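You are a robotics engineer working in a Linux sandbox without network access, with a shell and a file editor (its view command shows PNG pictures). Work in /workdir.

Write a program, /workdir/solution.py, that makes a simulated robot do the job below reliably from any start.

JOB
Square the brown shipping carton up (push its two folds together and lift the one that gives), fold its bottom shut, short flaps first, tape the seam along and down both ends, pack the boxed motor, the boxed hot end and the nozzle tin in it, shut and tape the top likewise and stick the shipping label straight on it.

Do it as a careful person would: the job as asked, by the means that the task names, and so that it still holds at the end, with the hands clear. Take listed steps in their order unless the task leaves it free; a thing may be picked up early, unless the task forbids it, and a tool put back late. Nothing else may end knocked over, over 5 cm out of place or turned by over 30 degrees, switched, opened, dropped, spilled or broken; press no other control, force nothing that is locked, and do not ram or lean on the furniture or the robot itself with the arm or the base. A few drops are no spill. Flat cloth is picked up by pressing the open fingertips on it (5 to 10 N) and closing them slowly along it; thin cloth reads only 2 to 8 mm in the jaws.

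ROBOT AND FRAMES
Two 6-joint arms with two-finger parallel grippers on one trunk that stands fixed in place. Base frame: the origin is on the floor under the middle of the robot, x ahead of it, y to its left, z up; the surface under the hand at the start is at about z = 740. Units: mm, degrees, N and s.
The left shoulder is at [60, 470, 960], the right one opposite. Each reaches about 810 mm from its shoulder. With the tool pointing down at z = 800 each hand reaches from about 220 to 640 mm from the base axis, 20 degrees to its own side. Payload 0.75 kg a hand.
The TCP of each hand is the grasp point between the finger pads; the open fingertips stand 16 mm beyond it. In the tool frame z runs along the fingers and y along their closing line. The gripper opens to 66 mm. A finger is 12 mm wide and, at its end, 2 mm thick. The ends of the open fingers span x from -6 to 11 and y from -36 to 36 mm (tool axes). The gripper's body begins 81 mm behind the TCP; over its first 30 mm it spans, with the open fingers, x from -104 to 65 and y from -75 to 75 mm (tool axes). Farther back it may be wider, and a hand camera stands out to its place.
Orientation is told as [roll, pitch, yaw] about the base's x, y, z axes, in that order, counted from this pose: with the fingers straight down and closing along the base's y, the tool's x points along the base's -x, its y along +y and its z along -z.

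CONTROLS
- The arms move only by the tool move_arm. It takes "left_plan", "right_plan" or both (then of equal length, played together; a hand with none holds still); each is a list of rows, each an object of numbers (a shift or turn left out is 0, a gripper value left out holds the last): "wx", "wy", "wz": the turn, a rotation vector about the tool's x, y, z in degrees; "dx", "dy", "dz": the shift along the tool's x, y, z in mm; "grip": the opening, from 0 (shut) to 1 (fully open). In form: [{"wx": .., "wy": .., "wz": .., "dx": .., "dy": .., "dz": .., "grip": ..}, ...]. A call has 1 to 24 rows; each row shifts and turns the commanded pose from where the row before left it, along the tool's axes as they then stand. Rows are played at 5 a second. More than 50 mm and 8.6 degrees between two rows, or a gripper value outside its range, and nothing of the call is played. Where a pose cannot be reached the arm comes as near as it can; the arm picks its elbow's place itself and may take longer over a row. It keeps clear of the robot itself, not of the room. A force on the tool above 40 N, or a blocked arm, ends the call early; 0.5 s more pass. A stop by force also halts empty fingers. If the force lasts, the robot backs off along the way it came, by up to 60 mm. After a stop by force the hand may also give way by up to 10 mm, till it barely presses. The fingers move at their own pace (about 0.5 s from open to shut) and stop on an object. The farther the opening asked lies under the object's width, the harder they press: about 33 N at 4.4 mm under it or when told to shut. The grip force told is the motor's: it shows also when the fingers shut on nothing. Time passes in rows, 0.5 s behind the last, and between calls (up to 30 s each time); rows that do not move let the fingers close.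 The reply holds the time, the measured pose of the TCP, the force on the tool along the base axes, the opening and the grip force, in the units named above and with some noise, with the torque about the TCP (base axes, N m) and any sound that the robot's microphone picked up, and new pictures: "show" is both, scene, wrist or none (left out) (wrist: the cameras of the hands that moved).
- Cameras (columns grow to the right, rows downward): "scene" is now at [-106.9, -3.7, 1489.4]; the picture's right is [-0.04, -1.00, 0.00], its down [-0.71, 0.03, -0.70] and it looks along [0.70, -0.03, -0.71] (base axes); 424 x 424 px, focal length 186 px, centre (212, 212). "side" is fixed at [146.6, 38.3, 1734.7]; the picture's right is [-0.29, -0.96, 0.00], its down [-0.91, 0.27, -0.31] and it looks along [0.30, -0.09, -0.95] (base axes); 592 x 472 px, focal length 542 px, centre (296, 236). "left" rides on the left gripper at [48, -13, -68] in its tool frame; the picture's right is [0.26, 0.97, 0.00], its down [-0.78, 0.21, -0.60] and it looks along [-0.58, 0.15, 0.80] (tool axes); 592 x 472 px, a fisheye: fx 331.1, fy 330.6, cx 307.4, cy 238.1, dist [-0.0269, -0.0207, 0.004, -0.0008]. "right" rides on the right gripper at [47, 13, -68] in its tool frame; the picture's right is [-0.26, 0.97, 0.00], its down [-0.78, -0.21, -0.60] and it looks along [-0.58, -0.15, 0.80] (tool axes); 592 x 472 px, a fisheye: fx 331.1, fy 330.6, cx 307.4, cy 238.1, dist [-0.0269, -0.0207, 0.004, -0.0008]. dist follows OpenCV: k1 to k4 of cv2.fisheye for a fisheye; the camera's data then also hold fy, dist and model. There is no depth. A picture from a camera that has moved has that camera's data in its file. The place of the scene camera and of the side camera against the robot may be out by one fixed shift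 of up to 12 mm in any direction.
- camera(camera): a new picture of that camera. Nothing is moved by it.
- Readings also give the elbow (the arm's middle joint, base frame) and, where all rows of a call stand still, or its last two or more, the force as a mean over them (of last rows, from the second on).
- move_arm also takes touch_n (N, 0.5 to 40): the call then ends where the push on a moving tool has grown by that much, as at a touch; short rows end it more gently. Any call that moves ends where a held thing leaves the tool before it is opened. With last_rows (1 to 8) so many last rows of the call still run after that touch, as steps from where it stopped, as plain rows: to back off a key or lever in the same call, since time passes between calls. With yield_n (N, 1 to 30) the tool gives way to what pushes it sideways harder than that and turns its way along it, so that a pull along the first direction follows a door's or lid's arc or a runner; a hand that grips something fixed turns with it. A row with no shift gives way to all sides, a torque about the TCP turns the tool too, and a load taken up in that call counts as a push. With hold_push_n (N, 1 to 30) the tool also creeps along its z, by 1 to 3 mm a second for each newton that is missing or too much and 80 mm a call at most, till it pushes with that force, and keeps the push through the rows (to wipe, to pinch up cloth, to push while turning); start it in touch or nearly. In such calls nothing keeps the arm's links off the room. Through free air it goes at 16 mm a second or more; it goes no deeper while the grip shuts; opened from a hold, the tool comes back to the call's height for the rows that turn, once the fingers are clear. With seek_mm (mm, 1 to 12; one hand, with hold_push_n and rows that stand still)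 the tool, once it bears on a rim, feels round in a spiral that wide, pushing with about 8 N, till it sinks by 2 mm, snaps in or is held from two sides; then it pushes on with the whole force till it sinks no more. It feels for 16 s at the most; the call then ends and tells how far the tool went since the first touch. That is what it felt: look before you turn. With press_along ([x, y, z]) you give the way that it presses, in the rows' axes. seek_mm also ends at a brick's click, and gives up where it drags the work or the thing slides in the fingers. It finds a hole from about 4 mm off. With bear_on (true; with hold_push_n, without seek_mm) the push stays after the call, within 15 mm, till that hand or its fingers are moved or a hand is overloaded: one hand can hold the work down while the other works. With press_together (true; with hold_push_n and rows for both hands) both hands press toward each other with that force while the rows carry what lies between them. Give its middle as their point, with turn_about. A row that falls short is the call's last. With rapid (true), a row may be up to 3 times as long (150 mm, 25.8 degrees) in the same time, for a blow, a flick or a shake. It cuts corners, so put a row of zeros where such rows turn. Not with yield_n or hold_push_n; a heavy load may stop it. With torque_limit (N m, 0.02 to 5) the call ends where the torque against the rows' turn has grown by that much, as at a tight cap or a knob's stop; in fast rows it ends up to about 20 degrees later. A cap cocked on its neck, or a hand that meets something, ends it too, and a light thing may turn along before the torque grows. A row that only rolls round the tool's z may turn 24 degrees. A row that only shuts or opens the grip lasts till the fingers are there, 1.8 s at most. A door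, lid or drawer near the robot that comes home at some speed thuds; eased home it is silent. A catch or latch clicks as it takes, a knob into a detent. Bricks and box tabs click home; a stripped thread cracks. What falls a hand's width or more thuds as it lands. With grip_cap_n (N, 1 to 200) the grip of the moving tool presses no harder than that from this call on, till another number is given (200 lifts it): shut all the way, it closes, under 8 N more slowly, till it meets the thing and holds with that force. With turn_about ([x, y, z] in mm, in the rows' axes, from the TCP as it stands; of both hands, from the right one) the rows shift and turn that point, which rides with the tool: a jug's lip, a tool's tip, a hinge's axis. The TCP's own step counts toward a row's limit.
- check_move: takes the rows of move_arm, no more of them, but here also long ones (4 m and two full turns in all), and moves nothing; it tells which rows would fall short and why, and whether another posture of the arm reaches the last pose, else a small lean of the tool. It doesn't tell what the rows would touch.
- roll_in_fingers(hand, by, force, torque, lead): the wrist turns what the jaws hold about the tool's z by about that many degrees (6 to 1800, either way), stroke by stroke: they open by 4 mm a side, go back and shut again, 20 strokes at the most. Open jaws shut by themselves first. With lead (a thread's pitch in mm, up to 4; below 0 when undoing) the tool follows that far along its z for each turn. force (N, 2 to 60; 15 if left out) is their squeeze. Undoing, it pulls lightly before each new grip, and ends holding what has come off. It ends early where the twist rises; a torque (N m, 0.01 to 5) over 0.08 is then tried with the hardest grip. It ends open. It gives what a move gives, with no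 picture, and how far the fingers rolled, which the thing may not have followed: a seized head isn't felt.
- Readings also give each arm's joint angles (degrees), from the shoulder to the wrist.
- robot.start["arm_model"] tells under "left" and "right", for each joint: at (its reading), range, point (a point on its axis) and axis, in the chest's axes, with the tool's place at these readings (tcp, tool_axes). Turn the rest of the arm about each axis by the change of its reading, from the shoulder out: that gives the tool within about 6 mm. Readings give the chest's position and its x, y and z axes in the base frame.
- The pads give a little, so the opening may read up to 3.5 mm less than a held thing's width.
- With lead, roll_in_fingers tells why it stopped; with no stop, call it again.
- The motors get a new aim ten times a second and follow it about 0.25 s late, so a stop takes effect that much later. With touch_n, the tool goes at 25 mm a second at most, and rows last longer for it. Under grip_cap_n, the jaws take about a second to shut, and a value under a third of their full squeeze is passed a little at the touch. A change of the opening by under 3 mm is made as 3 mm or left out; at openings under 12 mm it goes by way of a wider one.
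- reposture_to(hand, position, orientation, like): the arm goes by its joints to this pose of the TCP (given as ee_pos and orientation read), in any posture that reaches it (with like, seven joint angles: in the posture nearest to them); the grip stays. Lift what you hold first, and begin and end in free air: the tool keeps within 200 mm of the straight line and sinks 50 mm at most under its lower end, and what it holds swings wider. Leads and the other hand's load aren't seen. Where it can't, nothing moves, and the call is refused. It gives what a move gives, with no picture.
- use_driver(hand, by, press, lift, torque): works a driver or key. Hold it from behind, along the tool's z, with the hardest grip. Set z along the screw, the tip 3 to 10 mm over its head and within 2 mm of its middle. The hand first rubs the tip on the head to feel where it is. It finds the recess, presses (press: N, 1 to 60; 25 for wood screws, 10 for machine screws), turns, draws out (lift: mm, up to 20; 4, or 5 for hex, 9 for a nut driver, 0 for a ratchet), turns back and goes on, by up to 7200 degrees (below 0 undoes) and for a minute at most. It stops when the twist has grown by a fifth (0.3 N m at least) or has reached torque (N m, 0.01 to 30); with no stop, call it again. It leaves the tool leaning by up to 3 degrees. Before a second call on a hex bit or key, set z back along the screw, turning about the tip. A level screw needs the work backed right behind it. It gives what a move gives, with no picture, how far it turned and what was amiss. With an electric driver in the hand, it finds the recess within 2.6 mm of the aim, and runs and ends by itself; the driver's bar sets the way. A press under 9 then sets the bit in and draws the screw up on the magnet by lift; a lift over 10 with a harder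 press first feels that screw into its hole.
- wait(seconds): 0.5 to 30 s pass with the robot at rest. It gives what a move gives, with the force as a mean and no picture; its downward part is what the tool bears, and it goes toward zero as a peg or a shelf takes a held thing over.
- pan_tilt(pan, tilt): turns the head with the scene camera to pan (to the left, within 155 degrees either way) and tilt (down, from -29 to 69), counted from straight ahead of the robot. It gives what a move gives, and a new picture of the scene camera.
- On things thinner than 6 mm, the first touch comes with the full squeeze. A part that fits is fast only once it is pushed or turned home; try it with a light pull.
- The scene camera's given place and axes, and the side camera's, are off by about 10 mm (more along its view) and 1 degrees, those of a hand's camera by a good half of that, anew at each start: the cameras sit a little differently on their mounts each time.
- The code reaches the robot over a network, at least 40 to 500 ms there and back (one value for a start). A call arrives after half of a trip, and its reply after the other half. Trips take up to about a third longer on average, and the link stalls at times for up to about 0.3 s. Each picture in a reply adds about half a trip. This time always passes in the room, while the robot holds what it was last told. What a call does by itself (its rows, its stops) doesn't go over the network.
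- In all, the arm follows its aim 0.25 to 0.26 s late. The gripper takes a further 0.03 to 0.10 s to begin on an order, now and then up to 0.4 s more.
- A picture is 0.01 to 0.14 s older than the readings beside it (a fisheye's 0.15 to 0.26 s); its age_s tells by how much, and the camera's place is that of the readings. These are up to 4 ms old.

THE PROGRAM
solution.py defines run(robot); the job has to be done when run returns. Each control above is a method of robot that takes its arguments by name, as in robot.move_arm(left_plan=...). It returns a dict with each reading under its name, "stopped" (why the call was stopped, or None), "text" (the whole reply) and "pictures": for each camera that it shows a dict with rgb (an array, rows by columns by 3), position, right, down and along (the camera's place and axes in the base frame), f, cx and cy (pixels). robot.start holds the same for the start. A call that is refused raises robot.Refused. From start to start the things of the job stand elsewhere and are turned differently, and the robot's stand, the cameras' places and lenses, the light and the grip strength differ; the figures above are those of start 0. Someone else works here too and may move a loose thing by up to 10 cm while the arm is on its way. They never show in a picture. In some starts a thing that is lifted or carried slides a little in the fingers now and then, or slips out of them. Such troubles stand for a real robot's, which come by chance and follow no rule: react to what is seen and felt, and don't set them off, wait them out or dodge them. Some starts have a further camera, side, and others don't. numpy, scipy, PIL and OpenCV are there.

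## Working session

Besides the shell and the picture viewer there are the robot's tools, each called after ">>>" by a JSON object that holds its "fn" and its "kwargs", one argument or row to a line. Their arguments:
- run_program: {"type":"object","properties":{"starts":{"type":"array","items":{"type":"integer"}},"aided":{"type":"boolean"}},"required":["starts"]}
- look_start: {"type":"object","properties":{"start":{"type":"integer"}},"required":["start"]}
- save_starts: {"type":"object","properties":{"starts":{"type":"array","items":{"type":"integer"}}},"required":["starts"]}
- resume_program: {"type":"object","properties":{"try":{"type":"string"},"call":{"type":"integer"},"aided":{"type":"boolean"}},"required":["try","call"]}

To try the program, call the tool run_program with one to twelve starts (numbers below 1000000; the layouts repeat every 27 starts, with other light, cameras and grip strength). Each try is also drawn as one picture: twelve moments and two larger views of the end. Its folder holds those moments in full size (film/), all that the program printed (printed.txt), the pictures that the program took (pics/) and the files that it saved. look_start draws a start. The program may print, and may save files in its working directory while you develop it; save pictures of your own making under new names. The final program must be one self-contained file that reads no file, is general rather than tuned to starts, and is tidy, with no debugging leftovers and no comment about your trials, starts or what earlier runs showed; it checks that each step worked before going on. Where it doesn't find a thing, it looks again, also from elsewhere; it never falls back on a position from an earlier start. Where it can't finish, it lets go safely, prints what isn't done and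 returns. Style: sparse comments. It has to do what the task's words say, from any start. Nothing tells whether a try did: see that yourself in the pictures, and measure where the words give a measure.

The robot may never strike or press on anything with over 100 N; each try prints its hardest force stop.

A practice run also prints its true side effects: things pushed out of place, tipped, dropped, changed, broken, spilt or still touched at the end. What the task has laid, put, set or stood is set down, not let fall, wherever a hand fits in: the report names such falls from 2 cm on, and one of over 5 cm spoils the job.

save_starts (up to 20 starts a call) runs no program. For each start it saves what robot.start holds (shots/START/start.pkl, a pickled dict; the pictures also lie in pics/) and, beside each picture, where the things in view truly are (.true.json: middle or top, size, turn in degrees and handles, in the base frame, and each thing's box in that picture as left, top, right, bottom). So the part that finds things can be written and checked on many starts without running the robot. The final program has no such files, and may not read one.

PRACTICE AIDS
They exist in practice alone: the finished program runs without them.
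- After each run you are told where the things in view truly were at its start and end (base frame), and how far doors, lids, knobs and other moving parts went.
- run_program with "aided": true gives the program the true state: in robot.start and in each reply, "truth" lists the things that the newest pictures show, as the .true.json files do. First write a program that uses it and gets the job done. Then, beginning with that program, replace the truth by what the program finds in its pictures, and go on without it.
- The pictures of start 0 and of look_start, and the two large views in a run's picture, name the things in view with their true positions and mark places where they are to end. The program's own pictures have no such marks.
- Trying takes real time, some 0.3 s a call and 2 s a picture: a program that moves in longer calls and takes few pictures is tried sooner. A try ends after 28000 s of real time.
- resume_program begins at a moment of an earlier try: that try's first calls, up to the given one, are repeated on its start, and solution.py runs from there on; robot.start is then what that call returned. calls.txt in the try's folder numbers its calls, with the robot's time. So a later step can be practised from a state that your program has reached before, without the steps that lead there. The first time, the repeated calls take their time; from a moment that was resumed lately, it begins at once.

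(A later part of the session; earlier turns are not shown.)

```bash
cd /workdir && ls -la src && wc -l src/*.py && cat build.sh && cat src/job.py
```

```text
total 116
drwxr-xr-x  2 agent agent  4096 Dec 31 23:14 .
drwxr-xr-x 10 agent agent  4096 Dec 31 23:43 ..
-rw-r--r--  1 agent agent  2355 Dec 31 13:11 base0.py
-rw-r--r--  1 agent agent  5576 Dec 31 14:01 bot1.py
-rw-r--r--  1 agent agent  5357 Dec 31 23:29 calib.py
-rw-r--r--  1 agent agent  1793 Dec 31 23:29 cam.py
-rw-r--r--  1 agent agent  4687 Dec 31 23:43 devrig.py
-rw-r--r--  1 agent agent   315 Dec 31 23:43 exp.py
-rw-r--r--  1 agent agent  1581 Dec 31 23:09 exp_flip.py
-rw-r--r--  1 agent agent  1310 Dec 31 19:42 exp_fold.py
-rw-r--r--  1 agent agent  1448 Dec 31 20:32 exp_gun.py
-rw-r--r--  1 agent agent   818 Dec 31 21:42 exp_label.py
-rw-r--r--  1 agent agent  1445 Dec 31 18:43 exp_long.py
-rw-r--r--  1 agent agent  3420 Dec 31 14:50 exp_old1.py
-rw-r--r--  1 agent agent  1438 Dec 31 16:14 exp_sq.py
-rw-r--r--  1 agent agent  1566 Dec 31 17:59 exp_stand.py
-rw-r--r--  1 agent agent 11348 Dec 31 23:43 job.py
-rw-r--r--  1 agent agent  3200 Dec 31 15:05 kin.py
-rw-r--r--  1 agent agent  8831 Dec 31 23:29 rig.py
-rw-r--r--  1 agent agent 10473 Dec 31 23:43 see.py
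   45 src/base0.py
  128 src/bot1.py
  107 src/calib.py
   44 src/cam.py
   92 src/devrig.py
    7 src/exp.py
   23 src/exp_flip.py
   21 src/exp_fold.py
   23 src/exp_gun.py
   14 src/exp_label.py
   22 src/exp_long.py
   63 src/exp_old1.py
   24 src/exp_sq.py
   25 src/exp_stand.py
  226 src/job.py
  128 src/kin.py
  186 src/rig.py
  222 src/see.py
 1400 total
cd /workdir; for f in runs/*/cal_*.pkl; do [ -f $f ] && cp -n $f cal/$(basename $f | cut -c5-); done
(cat src/kin.py src/cam.py src/calib.py src/rig.py; [ -f src/see.py ] && cat src/see.py; [ -f src/job.py ] && cat src/job.py; echo "RESUME=${1:-None}"; cat src/devrig.py src/exp.py) > solution.py; python3 -m py_compile solution.py


# ---------------------------------------------------------------- the job

FLAT, STRAIGHT, SLANTED = Place(A(520, 15, BENCH), -90), Place(A(410, 15, BENCH), -90), Place(A(410, -40, BENCH), -45)
GOODS = (Good('boxed motor', (72, 50, 42), (-0.3, 1, 0.3), 12, (-12, -40)),
         Good('boxed hot end', (96, 48, 30), (-0.5, 0, 0.5), 12, (-12, 40)),
         Good('nozzle tin', (53, 53, 24), (1, -0.7, -0.3), 32, (68, 0)))
SKEW, FLAP = (80, 100), (-6, 110)


def blade(c, s, turn, depth, z, tilt=57, width=66):
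    """The pose with the lower fingertip at depth past the near edge of the lying carton."""
    R = aim(c.yaw + 90 + turn, tilt, -90)
    return Pose(c.at(s, depth - 126, z) - R @ A(2.5, width / 2 + 3, 16), R)


def between(a, b, t):
    return Place(a.p + (b.p - a.p) * t, a.yaw + wrap(b.yaw - a.yaw) * t)


class Job(Rig):
    def __init__(self, robot):
        super().__init__(robot)
        self.carton, self.model = Place(A(440, 0, BENCH), -88, (2,)), lying

    def both(self, pose, *steps, **options):
        return self.go(**{h: [pose(h, *step) for step in steps] for h in HANDS}, **options)

    def find(self, what, hands, target, far, tilt, fit, least):
        """Looks at the target, again from elsewhere if need be, until the fit is good."""
        for k, aside in enumerate((0 * X, A(30, 50, 30), A(-20, -50, 40))):
            self.go(**{h: vantage(h, target + aside, far, tilt) for h in hands}, swing=True, rest=2, grip=1)
            found = fit([self.look(camera) for camera in (*hands, 'scene')], k)
            if found.match > least:
                return found
        raise Trouble(f'the {what} was not found')

    def watch(self, *hinges, rise=0):
        middle = np.clip(self.carton.p, A(390, -40, 0), A(470, 40, 0)) + (750 if len(self.carton.angles) == 1 else 850) * Z
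        self.carton = self.find('carton', HANDS, middle, 390, 20, lambda views, k: locate(
            views, self.model, self.carton, 120 + 30 * k, 28 + 20 * k, hinges, rise), 0.25)

    def watch_standing(self):
        self.watch(SKEW, FLAP, FLAP, FLAP, FLAP)

    def repeat(self, step, done, tries=3):
        for _ in range(tries):
            if done():
                return
            step()
        if not done():
            raise Trouble(step.__name__.replace('_', ' ') + ' did not work')

    @property
    def top(self):
        return 179.5 if self.model is upside_down else 108.0

    # ------------------------------------------------------------ squaring up

    def level(self):
        self.watch(rise=1)
        self.shift = (BENCH - self.carton.p[2]) * Z
        self.carton = self.carton._replace(p=self.carton.p + self.shift)

    def slide_flat(self):
        def press(hand, c, z, force=0):
            s, height = (-160, 8) if hand == 'left' else (105, 12)
            return self.pressing(hand, tip(c.at(s, -20, height + z), aim(-40 * SIDE[hand], 10)), -force * Z)

        c = self.carton
        self.both(press, (c, 80), swing=True, grip=0)
        self.both(press, (c, 12))
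        self.both(press, (c, 0, 8), speed=8)
        self.both(press, (between(c, FLAT, 0.5), 0, 8), (FLAT, 0, 8), speed=14)
        self.both(press, (FLAT, 90))
        self.carton = FLAT._replace(angles=c.angles)
        self.watch()

    def take_back_flap(self):
        """The left hand pins the lowest layer while the right works a finger under the top one and pinches it."""
        c, s, turn = self.carton, dict(left=-75, right=95), dict(left=-25, right=10)

        def edge(hand, depth, z, tilt=57, slide=0, width=66):
            return blade(c, s[hand] + slide, turn[hand], depth, z + floor[hand], tilt, width)

        floor = dict(left=0, right=0)
        self.both(edge, (-18, 70, 45), swing=True, grip=1)
        self.both(edge, (-18, 8))
        self.settle(*HANDS)
        if not self.touch_down(*HANDS, depth=27):
            raise Trouble('the bench was not felt')
        floor = {h: self.pose(h).p[2] + self.pose(h).R[2] @ A(2.5, 36, 16) - BENCH for h in HANDS}
        print(floor)
        self.go(left=edge('left', -12, 6.5), right=edge('right', -12, 2), speed=6)
        self.settle(*HANDS, within=1.2)
        self.move('left', edge('left', 7, 6.5), edge('left', 9, 3), edge('left', 10, -6), speed=5)
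        self.move('right', *[edge('right', *step) for step in ((7, 1.5), (9, 9), (11, 20, 66))], speed=5)
        self.move('right', *[edge('right', 17 + 7 * k, 20, 68, 5 if k % 2 else -30) for k in range(4)], speed=12)
        self.move('right', edge('right', 42, 45, 75, 5, 3), grip=0, speed=8, rest=3)
        return 1.2 < self.width('right') < 5

    def open_tube(self):
        """Pushes the left fold toward the right one while that side is lifted, and stands the tube up."""
        c = Place(self.carton.at(0, 12), self.carton.yaw + 3)

        def push(a, force=4, gap=0):
            way, out = c.along * cos(a) + Z * sin(a), Z * cos(a) - c.along * sin(a)
            point = c.at(-35 - 150 * cos(a), -20, CARD) + 35 * way + (CARD + gap) * out
            return self.pressing('left', tip(point, aim(c.yaw, 14 + 0.42 * a, -90)), -force * out)

        def lift(a):
            return blade(self.carton, 100, 10, 42, max(45, 3 + 150 * sin(a)), min(90, 70 + a / 2), 3)

        self.move('left', blade(c, -80, -25, -30, 10), blade(c, -120, -25, -40, 90, 45), speed=20)
        self.move('left', push(10, 0, 100), swing=True, grip=0)
        self.move('left', push(10, 0, 40))
        angles = range(20, 91, 10)
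        self.go(left=[push(a) for a in angles], right=[lift(a) for a in angles], speed=12)
        self.move('left', push(70, 0), push(45, 0), push(30, 0, 40), push(20, 0, 150), speed=20)
        self.park('left')
        start, end = self.aimed('right'), A(425, -80, BENCH + 249)
        path = []
        for k in (0, 15, 30, 45, 60, 75, 90):
            p = start.p + (end - start.p) * k / 90
            path.append(Pose(A(*p[:2], BENCH + 25 + 249 * sin(k) + 150 * cos(k)), rot(c.along, -k) @ start.R))
        self.move('right', *path, speed=20)
        down = Pose(end, path[-1].R)
        self.move('right', down - 6 * Z, speed=8)
        self.grip('right', 0.5)
        self.move('right', down.about(end, rot(heading(-45), 15)) + 45 * Z, speed=15)
        self.move('right', self.aimed('right') + A(-50, -70, 30))
        self.model = upside_down
        self.carton = Place(A(*end[:2], BENCH) - 25 * c.along - 75 * heading(c.yaw + 50), c.yaw, (50, 0, 0, 0, 0))
        self.watch((25, 100))

    def corner(self, hand, c, skew, folds, gap=0, force=0, rise=0):
        """The pose with open fingers astride an upright edge: one of the two folds, or one of the other two."""
        a, b = SIDE[hand] * c.along, SIDE[hand] * (1 if folds else -1) * heading(c.yaw + skew)
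        azimuth = atan2(*(a + b)[1::-1])
        azimuth += np.clip(wrap(-90 * SIDE[hand] - azimuth), -20, 20)
        spans = np.abs(np.linalg.solve(np.column_stack([a, b])[:2], 50 * heading(azimuth + 90)[:2]))
        point = c.p + (spans / 2 - CARD / sin(skew) - A(110, 75)) @ [a, b] - (3 + gap) * heading(azimuth)
        point[2] += self.top - 38 + rise
        return self.pressing(hand, tip(point, aim(azimuth, 58)), force * unit(110 * a + 75 * b), point)

    def push_folds_together(self):
        c, skew = self.carton, self.carton.angles[0]

        def at(a, *more):
            return (Place(STRAIGHT.p, -54 - a / 2), a, True, *more)

        self.both(self.corner, (c, skew, True, 55, 0, 130), swing=True, grip=0.76)
        self.both(self.corner, (c, skew, True, 55))
        self.both(self.corner, (c, skew, True, 0, 1), at(skew + 10, 0, 2), speed=14)
        self.both(self.corner, *[at(a, 0, a / 22) for a in np.linspace(skew + 15, 133, 7)], speed=12, rest=2)
        self.both(self.corner, at(115, 0, 2), at(95), at(75), at(75, 50), speed=16)
        self.both(self.corner, at(75, 50, 0, 130))
        self.carton = at(80)[0]._replace(angles=(80, *c.angles[1:]))
        self.watch((40, 105))

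    def turn_to(self, goal):
        def turn_carton():
            c, skew = self.carton, self.carton.angles[0]
            self.both(self.corner, (c, skew, False, 45, 0, 130), swing=True, grip=0.76)
            self.both(self.corner, (c, skew, False, 45))
            self.both(self.corner, *[(between(c, goal, t), skew, False, 0, 1.5) for t in np.linspace(0, 1, 5)], speed=14)
            self.both(self.corner, (goal, skew, False, 45), speed=20)
            self.both(self.corner, (goal, skew, False, 45, 0, 130))
            self.carton = goal._replace(angles=c.angles)
            self.watch_standing()

        self.repeat(turn_carton, lambda: self.carton.near(goal, 18, 6))

    # ------------------------------------------------------------ folding

    def fold_short_flaps(self):
        """Both at once, and far enough in that they spring back no higher than level."""
        c, skew = self.carton, self.carton.angles[0]

        def on_flap(hand, f, r, t):
            out = -SIDE[hand] * c.along
            return c.at(0, t, self.top - 7) + 110 * out + r * (Z * cos(f) - out * sin(f)), out

        def with_pad(hand, f, force=0, rise=0):
            point, out = on_flap(hand, f, 58, 0.8 * (skew - 90) * SIDE[hand])
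            face, R = out * cos(f) + Z * sin(f), rot(c.across, -25 * SIDE[hand]) @ aim(c.yaw + 90, 10)
            return self.pressing(hand, tip(point + CARD * face + rise * Z - 15 * SIDE[hand] * R[:, 1], R), -force * face)

        def with_tip(hand, f, rise=0):
            R = rot(c.across, -SIDE[hand] * max(0, 150 - f) / 4) @ aim(c.yaw + 90, 15)
            return tip(on_flap(hand, f, 42, 15)[0] + rise * Z, R)

        if min(c.angles[2::2]) < 40:
            self.both(with_pad, (-10, 0, 75), swing=True, grip=0.45)
            self.both(with_pad, (-10, 0, 30))
            self.settle(*HANDS, within=3)
            self.both(with_pad, (-10,), *[(f, min(5, f / 5)) for f in range(0, 91, 15)], speed=9)
            self.both(with_pad, (65,), (40,), (40, 0, 60), speed=20)
        self.both(with_tip, (55, 80), swing=True, grip=0)
        self.both(with_tip, (55, 15))
        self.both(with_tip, *[(f, -5) for f in (70, 85, 100, 115, 130)], (150,), (170,), speed=8, rest=2)
        self.both(with_tip, (150,), (120,), (90,), (55, 20), (55, 85), speed=25)
        self.carton = c._replace(angles=(90, c.angles[1], 92, c.angles[3], 92))
        self.watch((40, 120), FLAP, FLAP, FLAP, FLAP)

    def fold_long_flaps(self):
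        c = self.carton

        def push(hand, f, rise=0):
            out = SIDE[hand] * c.across
            point = c.at(-SIDE[hand] * f / 12, 0, self.top) + 75 * out + 62 * (Z * cos(f) - out * sin(f))
            return tip(point + 5 * (out * cos(f) + Z * sin(f)) + rise * Z, aim(c.yaw + 55 - 95 * SIDE[hand], 45, 180))

        self.both(push, (-20, 70), swing=True, grip=0)
        self.both(push, (-20,))
        self.both(push, *[(f,) for f in range(0, 106, 15)], speed=8, rest=2)
        self.both(push, (75,), (45,), (30, 75), speed=20)
        self.carton = c._replace(angles=(c.angles[0], 53, c.angles[2], 53, c.angles[4]))
        self.watch_standing()

    def fold_shut(self):
        self.repeat(self.fold_short_flaps, lambda: min(self.carton.angles[2::2]) > 82)
        self.turn_to(SLANTED)
        self.repeat(self.fold_long_flaps, lambda: min(self.carton.angles[1::2]) > 42)
        self.turn_to(SLANTED)
```

```bash
cd /workdir && cat src/rig.py src/devrig.py src/exp.py
```

```text
# ---------------------------------------------------------------- moving and looking

HOME = A(15, -25, 115, 0, 80, 10)
SURVEY = ((15, -25, 115, 0, 80, 10), (0, 35, 80, 70, 110, -30), (0, 15, 135, 100, 95, -65), (25, -20, 135, 80, 35, -120),
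          (45, 20, 60, -30, 90, -105), (70, 5, 130, -105, 55, -135), (60, -10, 125, -105, 35, -10), (65, 10, 125, -80, 50, 100),
          (35, 25, 45, 25, 100, 35), (-5, 20, 90, 45, 50, 140), (-5, 5, 125, 100, 35, 70))
STIFF = A(48, 265, 227, 85, 60, 7.2)
LOW, HIGH = A(-170, -100, 15, -168, -100, -169), A(170, 69, 175, 168, 124, 169)


class Trouble(Exception):
    """A step that did not work."""


def solve(hand, pose):
    q = joints_for(hand, *pose)
    return q if q is not None and (LOW < q).all() and (q < HIGH).all() else None


def lag(hand, q, way):
    """How far the joints trail their command under gravity and friction."""
    points, axes, p, R = chain(hand, q)
    lever = (axes * np.cross(p - 90 * R[:, 2] - points, -Z)).sum(1) / 1000
    return way * (A(0.15, 0.3, 0.5, 0.32, 0.25, 0.3) + A(0, 0.6, 0, 0, 0, 0) * lever) - A(0, 1.7, 0.5, 5, 6, 0) * lever


class Rig:
    def __init__(self, robot):
        self.robot, self.reply = robot, robot.start
        self.zero, self.mount, self.way, self.trim = ({h: np.zeros(6) for h in HANDS} for _ in range(4))
        self.scene_error, self.masks, self.shift = np.zeros(6), {}, np.zeros(3)
        self.sent = {h: self.reading(h) for h in HANDS}
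        self.goal = {h: self.joints(h) for h in HANDS}

    def reading(self, hand):
        R = Rot.from_euler('xyz', self.reply[hand + '_orientation'], degrees=True).as_matrix() @ R0
        return Pose(A(*self.reply[hand + '_ee_pos']), R)

    def joints(self, hand):
        return joint_reading(self.reply, hand) + self.zero[hand]

    def at(self, hand, q):
        return Pose(*chain(hand, q)[2:]) + self.shift

    def pose(self, hand):
        return self.at(hand, self.joints(hand))

    def aimed(self, hand):
        return self.at(hand, self.goal[hand])

    def force(self, hand):
        return A(*self.reply[hand + '_contact_force'])

    def width(self, hand):
        return self.reply[hand + '_gripper_width']

    def play(self, paths, grip=None, show=None, **options):
        """Sends both hands' joint paths as rows; False if a call was stopped."""
        rows = {h: [] for h in paths}
        for qs in zip(*paths.values()):
            ends = {}
            for h, q in zip(paths, qs):
                self.way[h] = np.clip(self.way[h] + (q - self.goal[h]) / 0.15, -1, 1)
                self.goal[h] = q
                p, R = chain(h, q - self.zero[h] + self.trim[h] + lag(h, q, self.way[h]))[2:]
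                ends[h] = p - self.sent[h].p, rotvec(self.sent[h].R.T @ R)
            n = int(max(max(norm(d) / 49, norm(w) / 8.5) for d, w in ends.values())) + 1
            for h, (d, w) in ends.items():
                for _ in range(n):
                    p, R = self.sent[h]
                    row = dict(zip(('dx', 'dy', 'dz', 'wx', 'wy', 'wz'), map(float, np.append(d @ R, w) / n)))
                    rows[h].append(row if grip is None else dict(row, grip=float(grip)))
                    self.sent[h] = Pose(p + d / n, R @ turned(w / n))
        count = len(rows[next(iter(rows))])
        for i in range(0, count, 24):
            if show and i + 24 >= count:
                options['show'] = show
            self.reply = self.robot.move_arm(**{h + '_plan': r[i:i + 24] for h, r in rows.items()}, **options)
            if self.reply['stopped']:
                for h in paths:
                    self.sent[h], self.goal[h] = self.reading(h), self.joints(h)
                return False
        return True

    def go(self, speed=35, swing=False, rest=0, **options):
        """Moves the hands named left and right through a pose or a list of poses, on straight lines or by their joints."""
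        routes = {h: options.pop(h) for h in HANDS if h in options}
        routes = {h: [r] if isinstance(r, Pose) else r for h, r in routes.items()}
        paths = {h: [self.goal[h]] for h in routes}
        for poses in zip(*routes.values()):
            legs = {h: self.leg(h, paths[h][-1], pose, swing) for h, pose in zip(routes, poses)}
            n = 1
            for h, leg in legs.items():
                marks = [chain(h, leg(t))[2:] for t in np.linspace(0, 1, 5)]
                for (p0, Ra), (p1, Rb) in zip(marks, marks[1:]):
                    n = max(n, int(4 * max(norm(p1 - p0), 5.5 * norm(rotvec(Ra.T @ Rb))) / speed) + 1)
            for h, leg in legs.items():
                paths[h] += [leg(i / n) for i in range(1, n + 1)]
        if swing:
            self.trim.update({h: np.zeros(6) for h in routes})
        return self.play({h: path[1:] + path[-1:] * rest for h, path in paths.items()}, **options)

    def leg(self, hand, q0, pose, swing):
        def reach(target):
            q = solve(hand, target - self.shift)
            if q is None:
                raise Trouble(f'the {hand} hand cannot reach {target.p.round()}')
            return q

        if swing:
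            q1 = reach(pose)
            return lambda t: q0 + (q1 - q0) * t
        p, R = self.at(hand, q0)
        w = rotvec(R.T @ pose.R)
        return lambda t: reach(Pose(p + (pose.p - p) * t, R @ turned(w * t))) if t else q0

    def pressing(self, hand, pose, force, point=None):
        """The pose to command so that the soft arm, held at pose, pushes with force."""
        q = self.leg(hand, self.goal[hand], pose, True)(1)
        points, axes = chain(hand, q)[:2]
        torque = (axes * np.cross((pose.p if point is None else point) - points, force)).sum(1) / 1000
        return self.at(hand, q + np.degrees(torque / STIFF))

    def move(self, hand, *poses, **options):
        return self.go(**{hand: list(poses)}, **options)

    def settle(self, *hands, within=1.5):
        """Trims the command until the free hands are where they were sent."""
        for _ in range(3):
            off = [h for h in hands if norm(self.pose(h).p - self.aimed(h).p) > within]
            if not off:
                break
            for h in off:
                miss = self.goal[h] - self.joints(h)
                miss[np.abs(miss) < 0.12] = 0
                self.trim[h] = np.clip(self.trim[h] + miss * (miss * self.way[h] >= 0), -2, 2)
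                self.way[h] = np.where(miss == 0, self.way[h], np.sign(miss))
            self.play({h: [self.goal[h]] for h in off})

    def touch_down(self, *hands, depth=20):
        """Lowers the hands in small steps until each bears on something."""
        free = {h: None for h in hands}
        for _ in range(depth // 3):
            self.go(**{h: self.aimed(h) - 3 * Z for h in free})
            for h in list(free):
                push = self.force(h)[2]
                free[h] = push if free[h] is None else min(push, free[h] + 1)
                if push > free[h] + 6:
                    del free[h]
            if not free:
                return True
        return False

    def grip(self, hand, opening, **options):
        return self.play({hand: [self.goal[hand]] * 3}, grip=opening, **options)

    def park(self, *hands, **options):
        return self.go(**{h: self.at(h, HOME) for h in hands}, swing=True, **options)

    def look(self, camera):
        view = View(self.robot.camera(camera=camera)['pictures'][camera])
        if camera not in HANDS:
            return View(view.pic, view.p + self.scene_error[:3] + self.shift, turned(self.scene_error[3:]) @ view.R)
        p, R = corrected(view, camera, joint_reading(self.reply, camera), self.zero[camera], self.mount[camera])
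        return View(view.pic, p + self.shift, R, self.masks.get(camera))

    def take_command(self):
        start = self.reply
        for h in HANDS:
            self.reply = self.robot.reposture_to(hand=h, position=start[h + '_ee_pos'], orientation=start[h + '_orientation'],
                                                 like=start[h + '_joint angles'])

    def survey(self):
        """Looks at the bench from many postures and learns from that where the hands and cameras truly are."""
        shots = []
        for q in SURVEY:
            self.go(**{h: self.at(h, q) for h in HANDS}, swing=True, speed=42, rest=2, grip=1, show='wrist')
            shots += [(h, joint_reading(self.reply, h), View(self.reply['pictures'][h])) for h in HANDS]
        self.masks = {h: open_view([view.rgb for hand, _, view in shots if hand == h]) for h in HANDS}
        arms, self.scene_error, agreeing = calibrate(shots, self.look('scene'), self.masks)
        if agreeing < 500:
            raise Trouble('the cameras could not be calibrated')
        for h, (zero, mount) in arms.items():
            self.zero[h], self.mount[h], self.goal[h] = zero, mount, self.goal[h] + zero


import pickle, os
np.set_printoptions(precision=2,suppress=True,linewidth=150)
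class Counter:
    def __init__(s, robot): s.r=robot; s.n=0; s.start=robot.start; s.Refused=robot.Refused; s.truth=robot.start.get('truth',[]); s.T={}
    def __getattr__(s, k):
        f=getattr(s.r,k)
        def g(**kw):
            r=f(**kw); s.n+=1
            if 'truth' in r: s.truth=r['truth']
            if r.get('stopped'): print('STOP',s.n,r['stopped'][:75])
            return r
        return g
def freeze(v):
    if isinstance(v,dict): return {k:freeze(x) for k,x in v.items()}
    if isinstance(v,(Pose,Place)): return ('@',type(v).__name__,tuple(v))
    return ('@',v.__name__,None) if callable(v) else v
def thaw(v):
    if isinstance(v,dict): return {k:thaw(x) for k,x in v.items()}
    if isinstance(v,tuple) and len(v)==3 and isinstance(v[0],str) and v[0]=='@': return globals()[v[1]](*v[2]) if v[2] else globals()[v[1]]
    return v
def dev(robot, cls=None):
    c=Counter(robot); b=(cls or Rig).__new__(cls or Rig)
    if RESUME:
        b.__init__(c); st=pickle.load(open(f'/workdir/runs/{RESUME[0]}/mark_{RESUME[1]}.pkl','rb')); b.__dict__.update(thaw(st)); b.robot=c; c.n=RESUME[1]
        return b
    b.__init__(c); b.take_command()
    f='/workdir/cal/%d_%d.pkl'%tuple(np.round(robot.start['pictures']['scene']['f']*A(10,0)+A(0,robot.start['head pan, tilt'][1]*10)))
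    if os.path.exists(f):
        b.zero,b.mount,b.scene_error,b.masks=pickle.load(open(f,'rb'))
        for h in HANDS: b.goal[h]=b.goal[h]+b.zero[h]
    else:
        b.survey(); pickle.dump((b.zero,b.mount,b.scene_error,b.masks),open('cal_'+os.path.basename(f),'wb'))
    b.park(*HANDS)
    return b
def mark(b,name):
    print('MARK',name,b.robot.n)
    d={k:v for k,v in b.__dict__.items() if k!='robot'}; d['reply']={k:v for k,v in b.reply.items() if k!='pictures'}
    pickle.dump(freeze(d),open(f'mark_{b.robot.n}.pkl','wb'))
def truth(b):
    return {t['name'].replace('brown shipping carton', 'c').replace(' flap', ''): t for t in b.robot.truth}
def fmt(v,d=0): return '['+' '.join(f'{x:.{d}f}' for x in v)+']'
def rep(b,*hands):
    for h in hands or HANDS:
        p,R=b.pose(h); a=b.aimed(h)
        print(f"#{b.robot.n} {h[0]} at{fmt(p)} e{fmt(p-a.p)}{fmt(rotvec(R@a.R.T))} F{fmt(b.reply[h+'_contact_force'])} q{fmt(b.joints(h))} w{b.width(h)}")
def carton(b):
    T = truth(b)
    known=[T[n]['now'] if n!='c back wall' else 180-T[n]['now'] for n in ('c left wall','c right wall','c back wall') if n in T]
    a=known[0] if known else 88
    P,Q,U,V=[],[],[],[]
    l,h,w=np.eye(3); s=l*cos(a)+w*sin(a); m=l*sin(a)-w*cos(a)
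    for n,p,ax,e in (('front',-75*s-1.75*w,l,50.5),('back',75*s+1.75*w,-l,50.5),('left',-110*l-1.75*m,-s,47),('right',110*l+1.75*m,s,47)):
        t=T.get('c' if n=='front' else f'c {n} wall')
        if t: P.append(p); Q.append(t['centre'])
        if t and n in('left','back'): U.append(-h); V.append(t['axis'])
        for end,k in (('top',1),('bottom',-1)):
            t=T.get(f'c {n} {end}')
            if t: P.append(p+k*e*h); Q.append(t['pivot']); U.append(k*ax); V.append(t['axis'])
    if 'c inside' in T: P.append(-75*s+74.5*w-44.5*h); Q.append(T['c inside']['top'])
    P,Q=np.array(P),np.array(Q)
    R=Rot.align_vectors(np.vstack([Q-Q.mean(0),100*np.array(V)]),np.vstack([P-P.mean(0),100*np.array(U)]))[0].as_matrix()
    return Q.mean(0)-R@P.mean(0),R[:,0],R[:,2],R[:,1],a
def st(b,tag='',*names):
    T = truth(b)
    o = ' '.join(f"{''.join(w[0] for w in n.split()[1:])}={t['now']:.0f}" for n, t in sorted(T.items()) if 'now' in t and abs(t['now'])>1.5 and 'wall' not in n)
    try:
        c,l,w,h,a=carton(b); o+=f" a={a:.0f} c{fmt(c)} l{atan2(l[1],l[0]):.0f}/{l[2]*57:.0f} hz{h[2]:.2f}"
    except Exception: o+=' ?'
    for n in names:
        if n in T: o += f" | {n[-6:]} {fmt(T[n].get('centre', T[n].get('top')))} y{T[n].get('yaw')} t{T[n].get('tilt')}"
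    print(' T',tag,o)
_locate=locate; DEV=[]
def locate(views,model,guess,*a,**k):
    t=time.process_time(); f=_locate(views,model,guess,*a,**k); b=DEV[0]
    pickle.dump(([(v.pic,v.p,v.R,v.mask) for v in views],model.__name__,tuple(guess),a,k,tuple(f),b.robot.truth),open(f'loc_{b.robot.n}.pkl','wb'))
    print(f'#{b.robot.n} SEE {model.__name__[:7]} {fmt(f.p)} {f.yaw:.0f} {fmt(f.angles)} m{f.match:.2f}',end='')
    if guess.angles and b.robot.truth: st(b)
    else: print()
    return f
def trace(b,*hands):
    go=type(b).go
    def g(s,**k):
        r=go(s,**k); hs=[h for h in hands if h in k]
        if hs: rep(s,*hs)
        st(s,s.robot.n); return r
    type(b).go=g
def run(robot):
    b=dev(robot,globals().get('Job')); DEV.append(b)
    try: exp(b)
    finally: mark(b,'end')
def exp(b):
    b.level(); b.repeat(b.slide_flat,lambda:b.carton.near(FLAT,15,5)); mark(b,'flat')
    trace(b)
    print(b.take_back_flap(),b.width('right')); mark(b,'pinched')
    b.open_tube(); mark(b,'stood')
    b.repeat(b.push_folds_together,lambda:b.carton.angles[0]>72,2); mark(b,'square')
    b.fold_shut()
```

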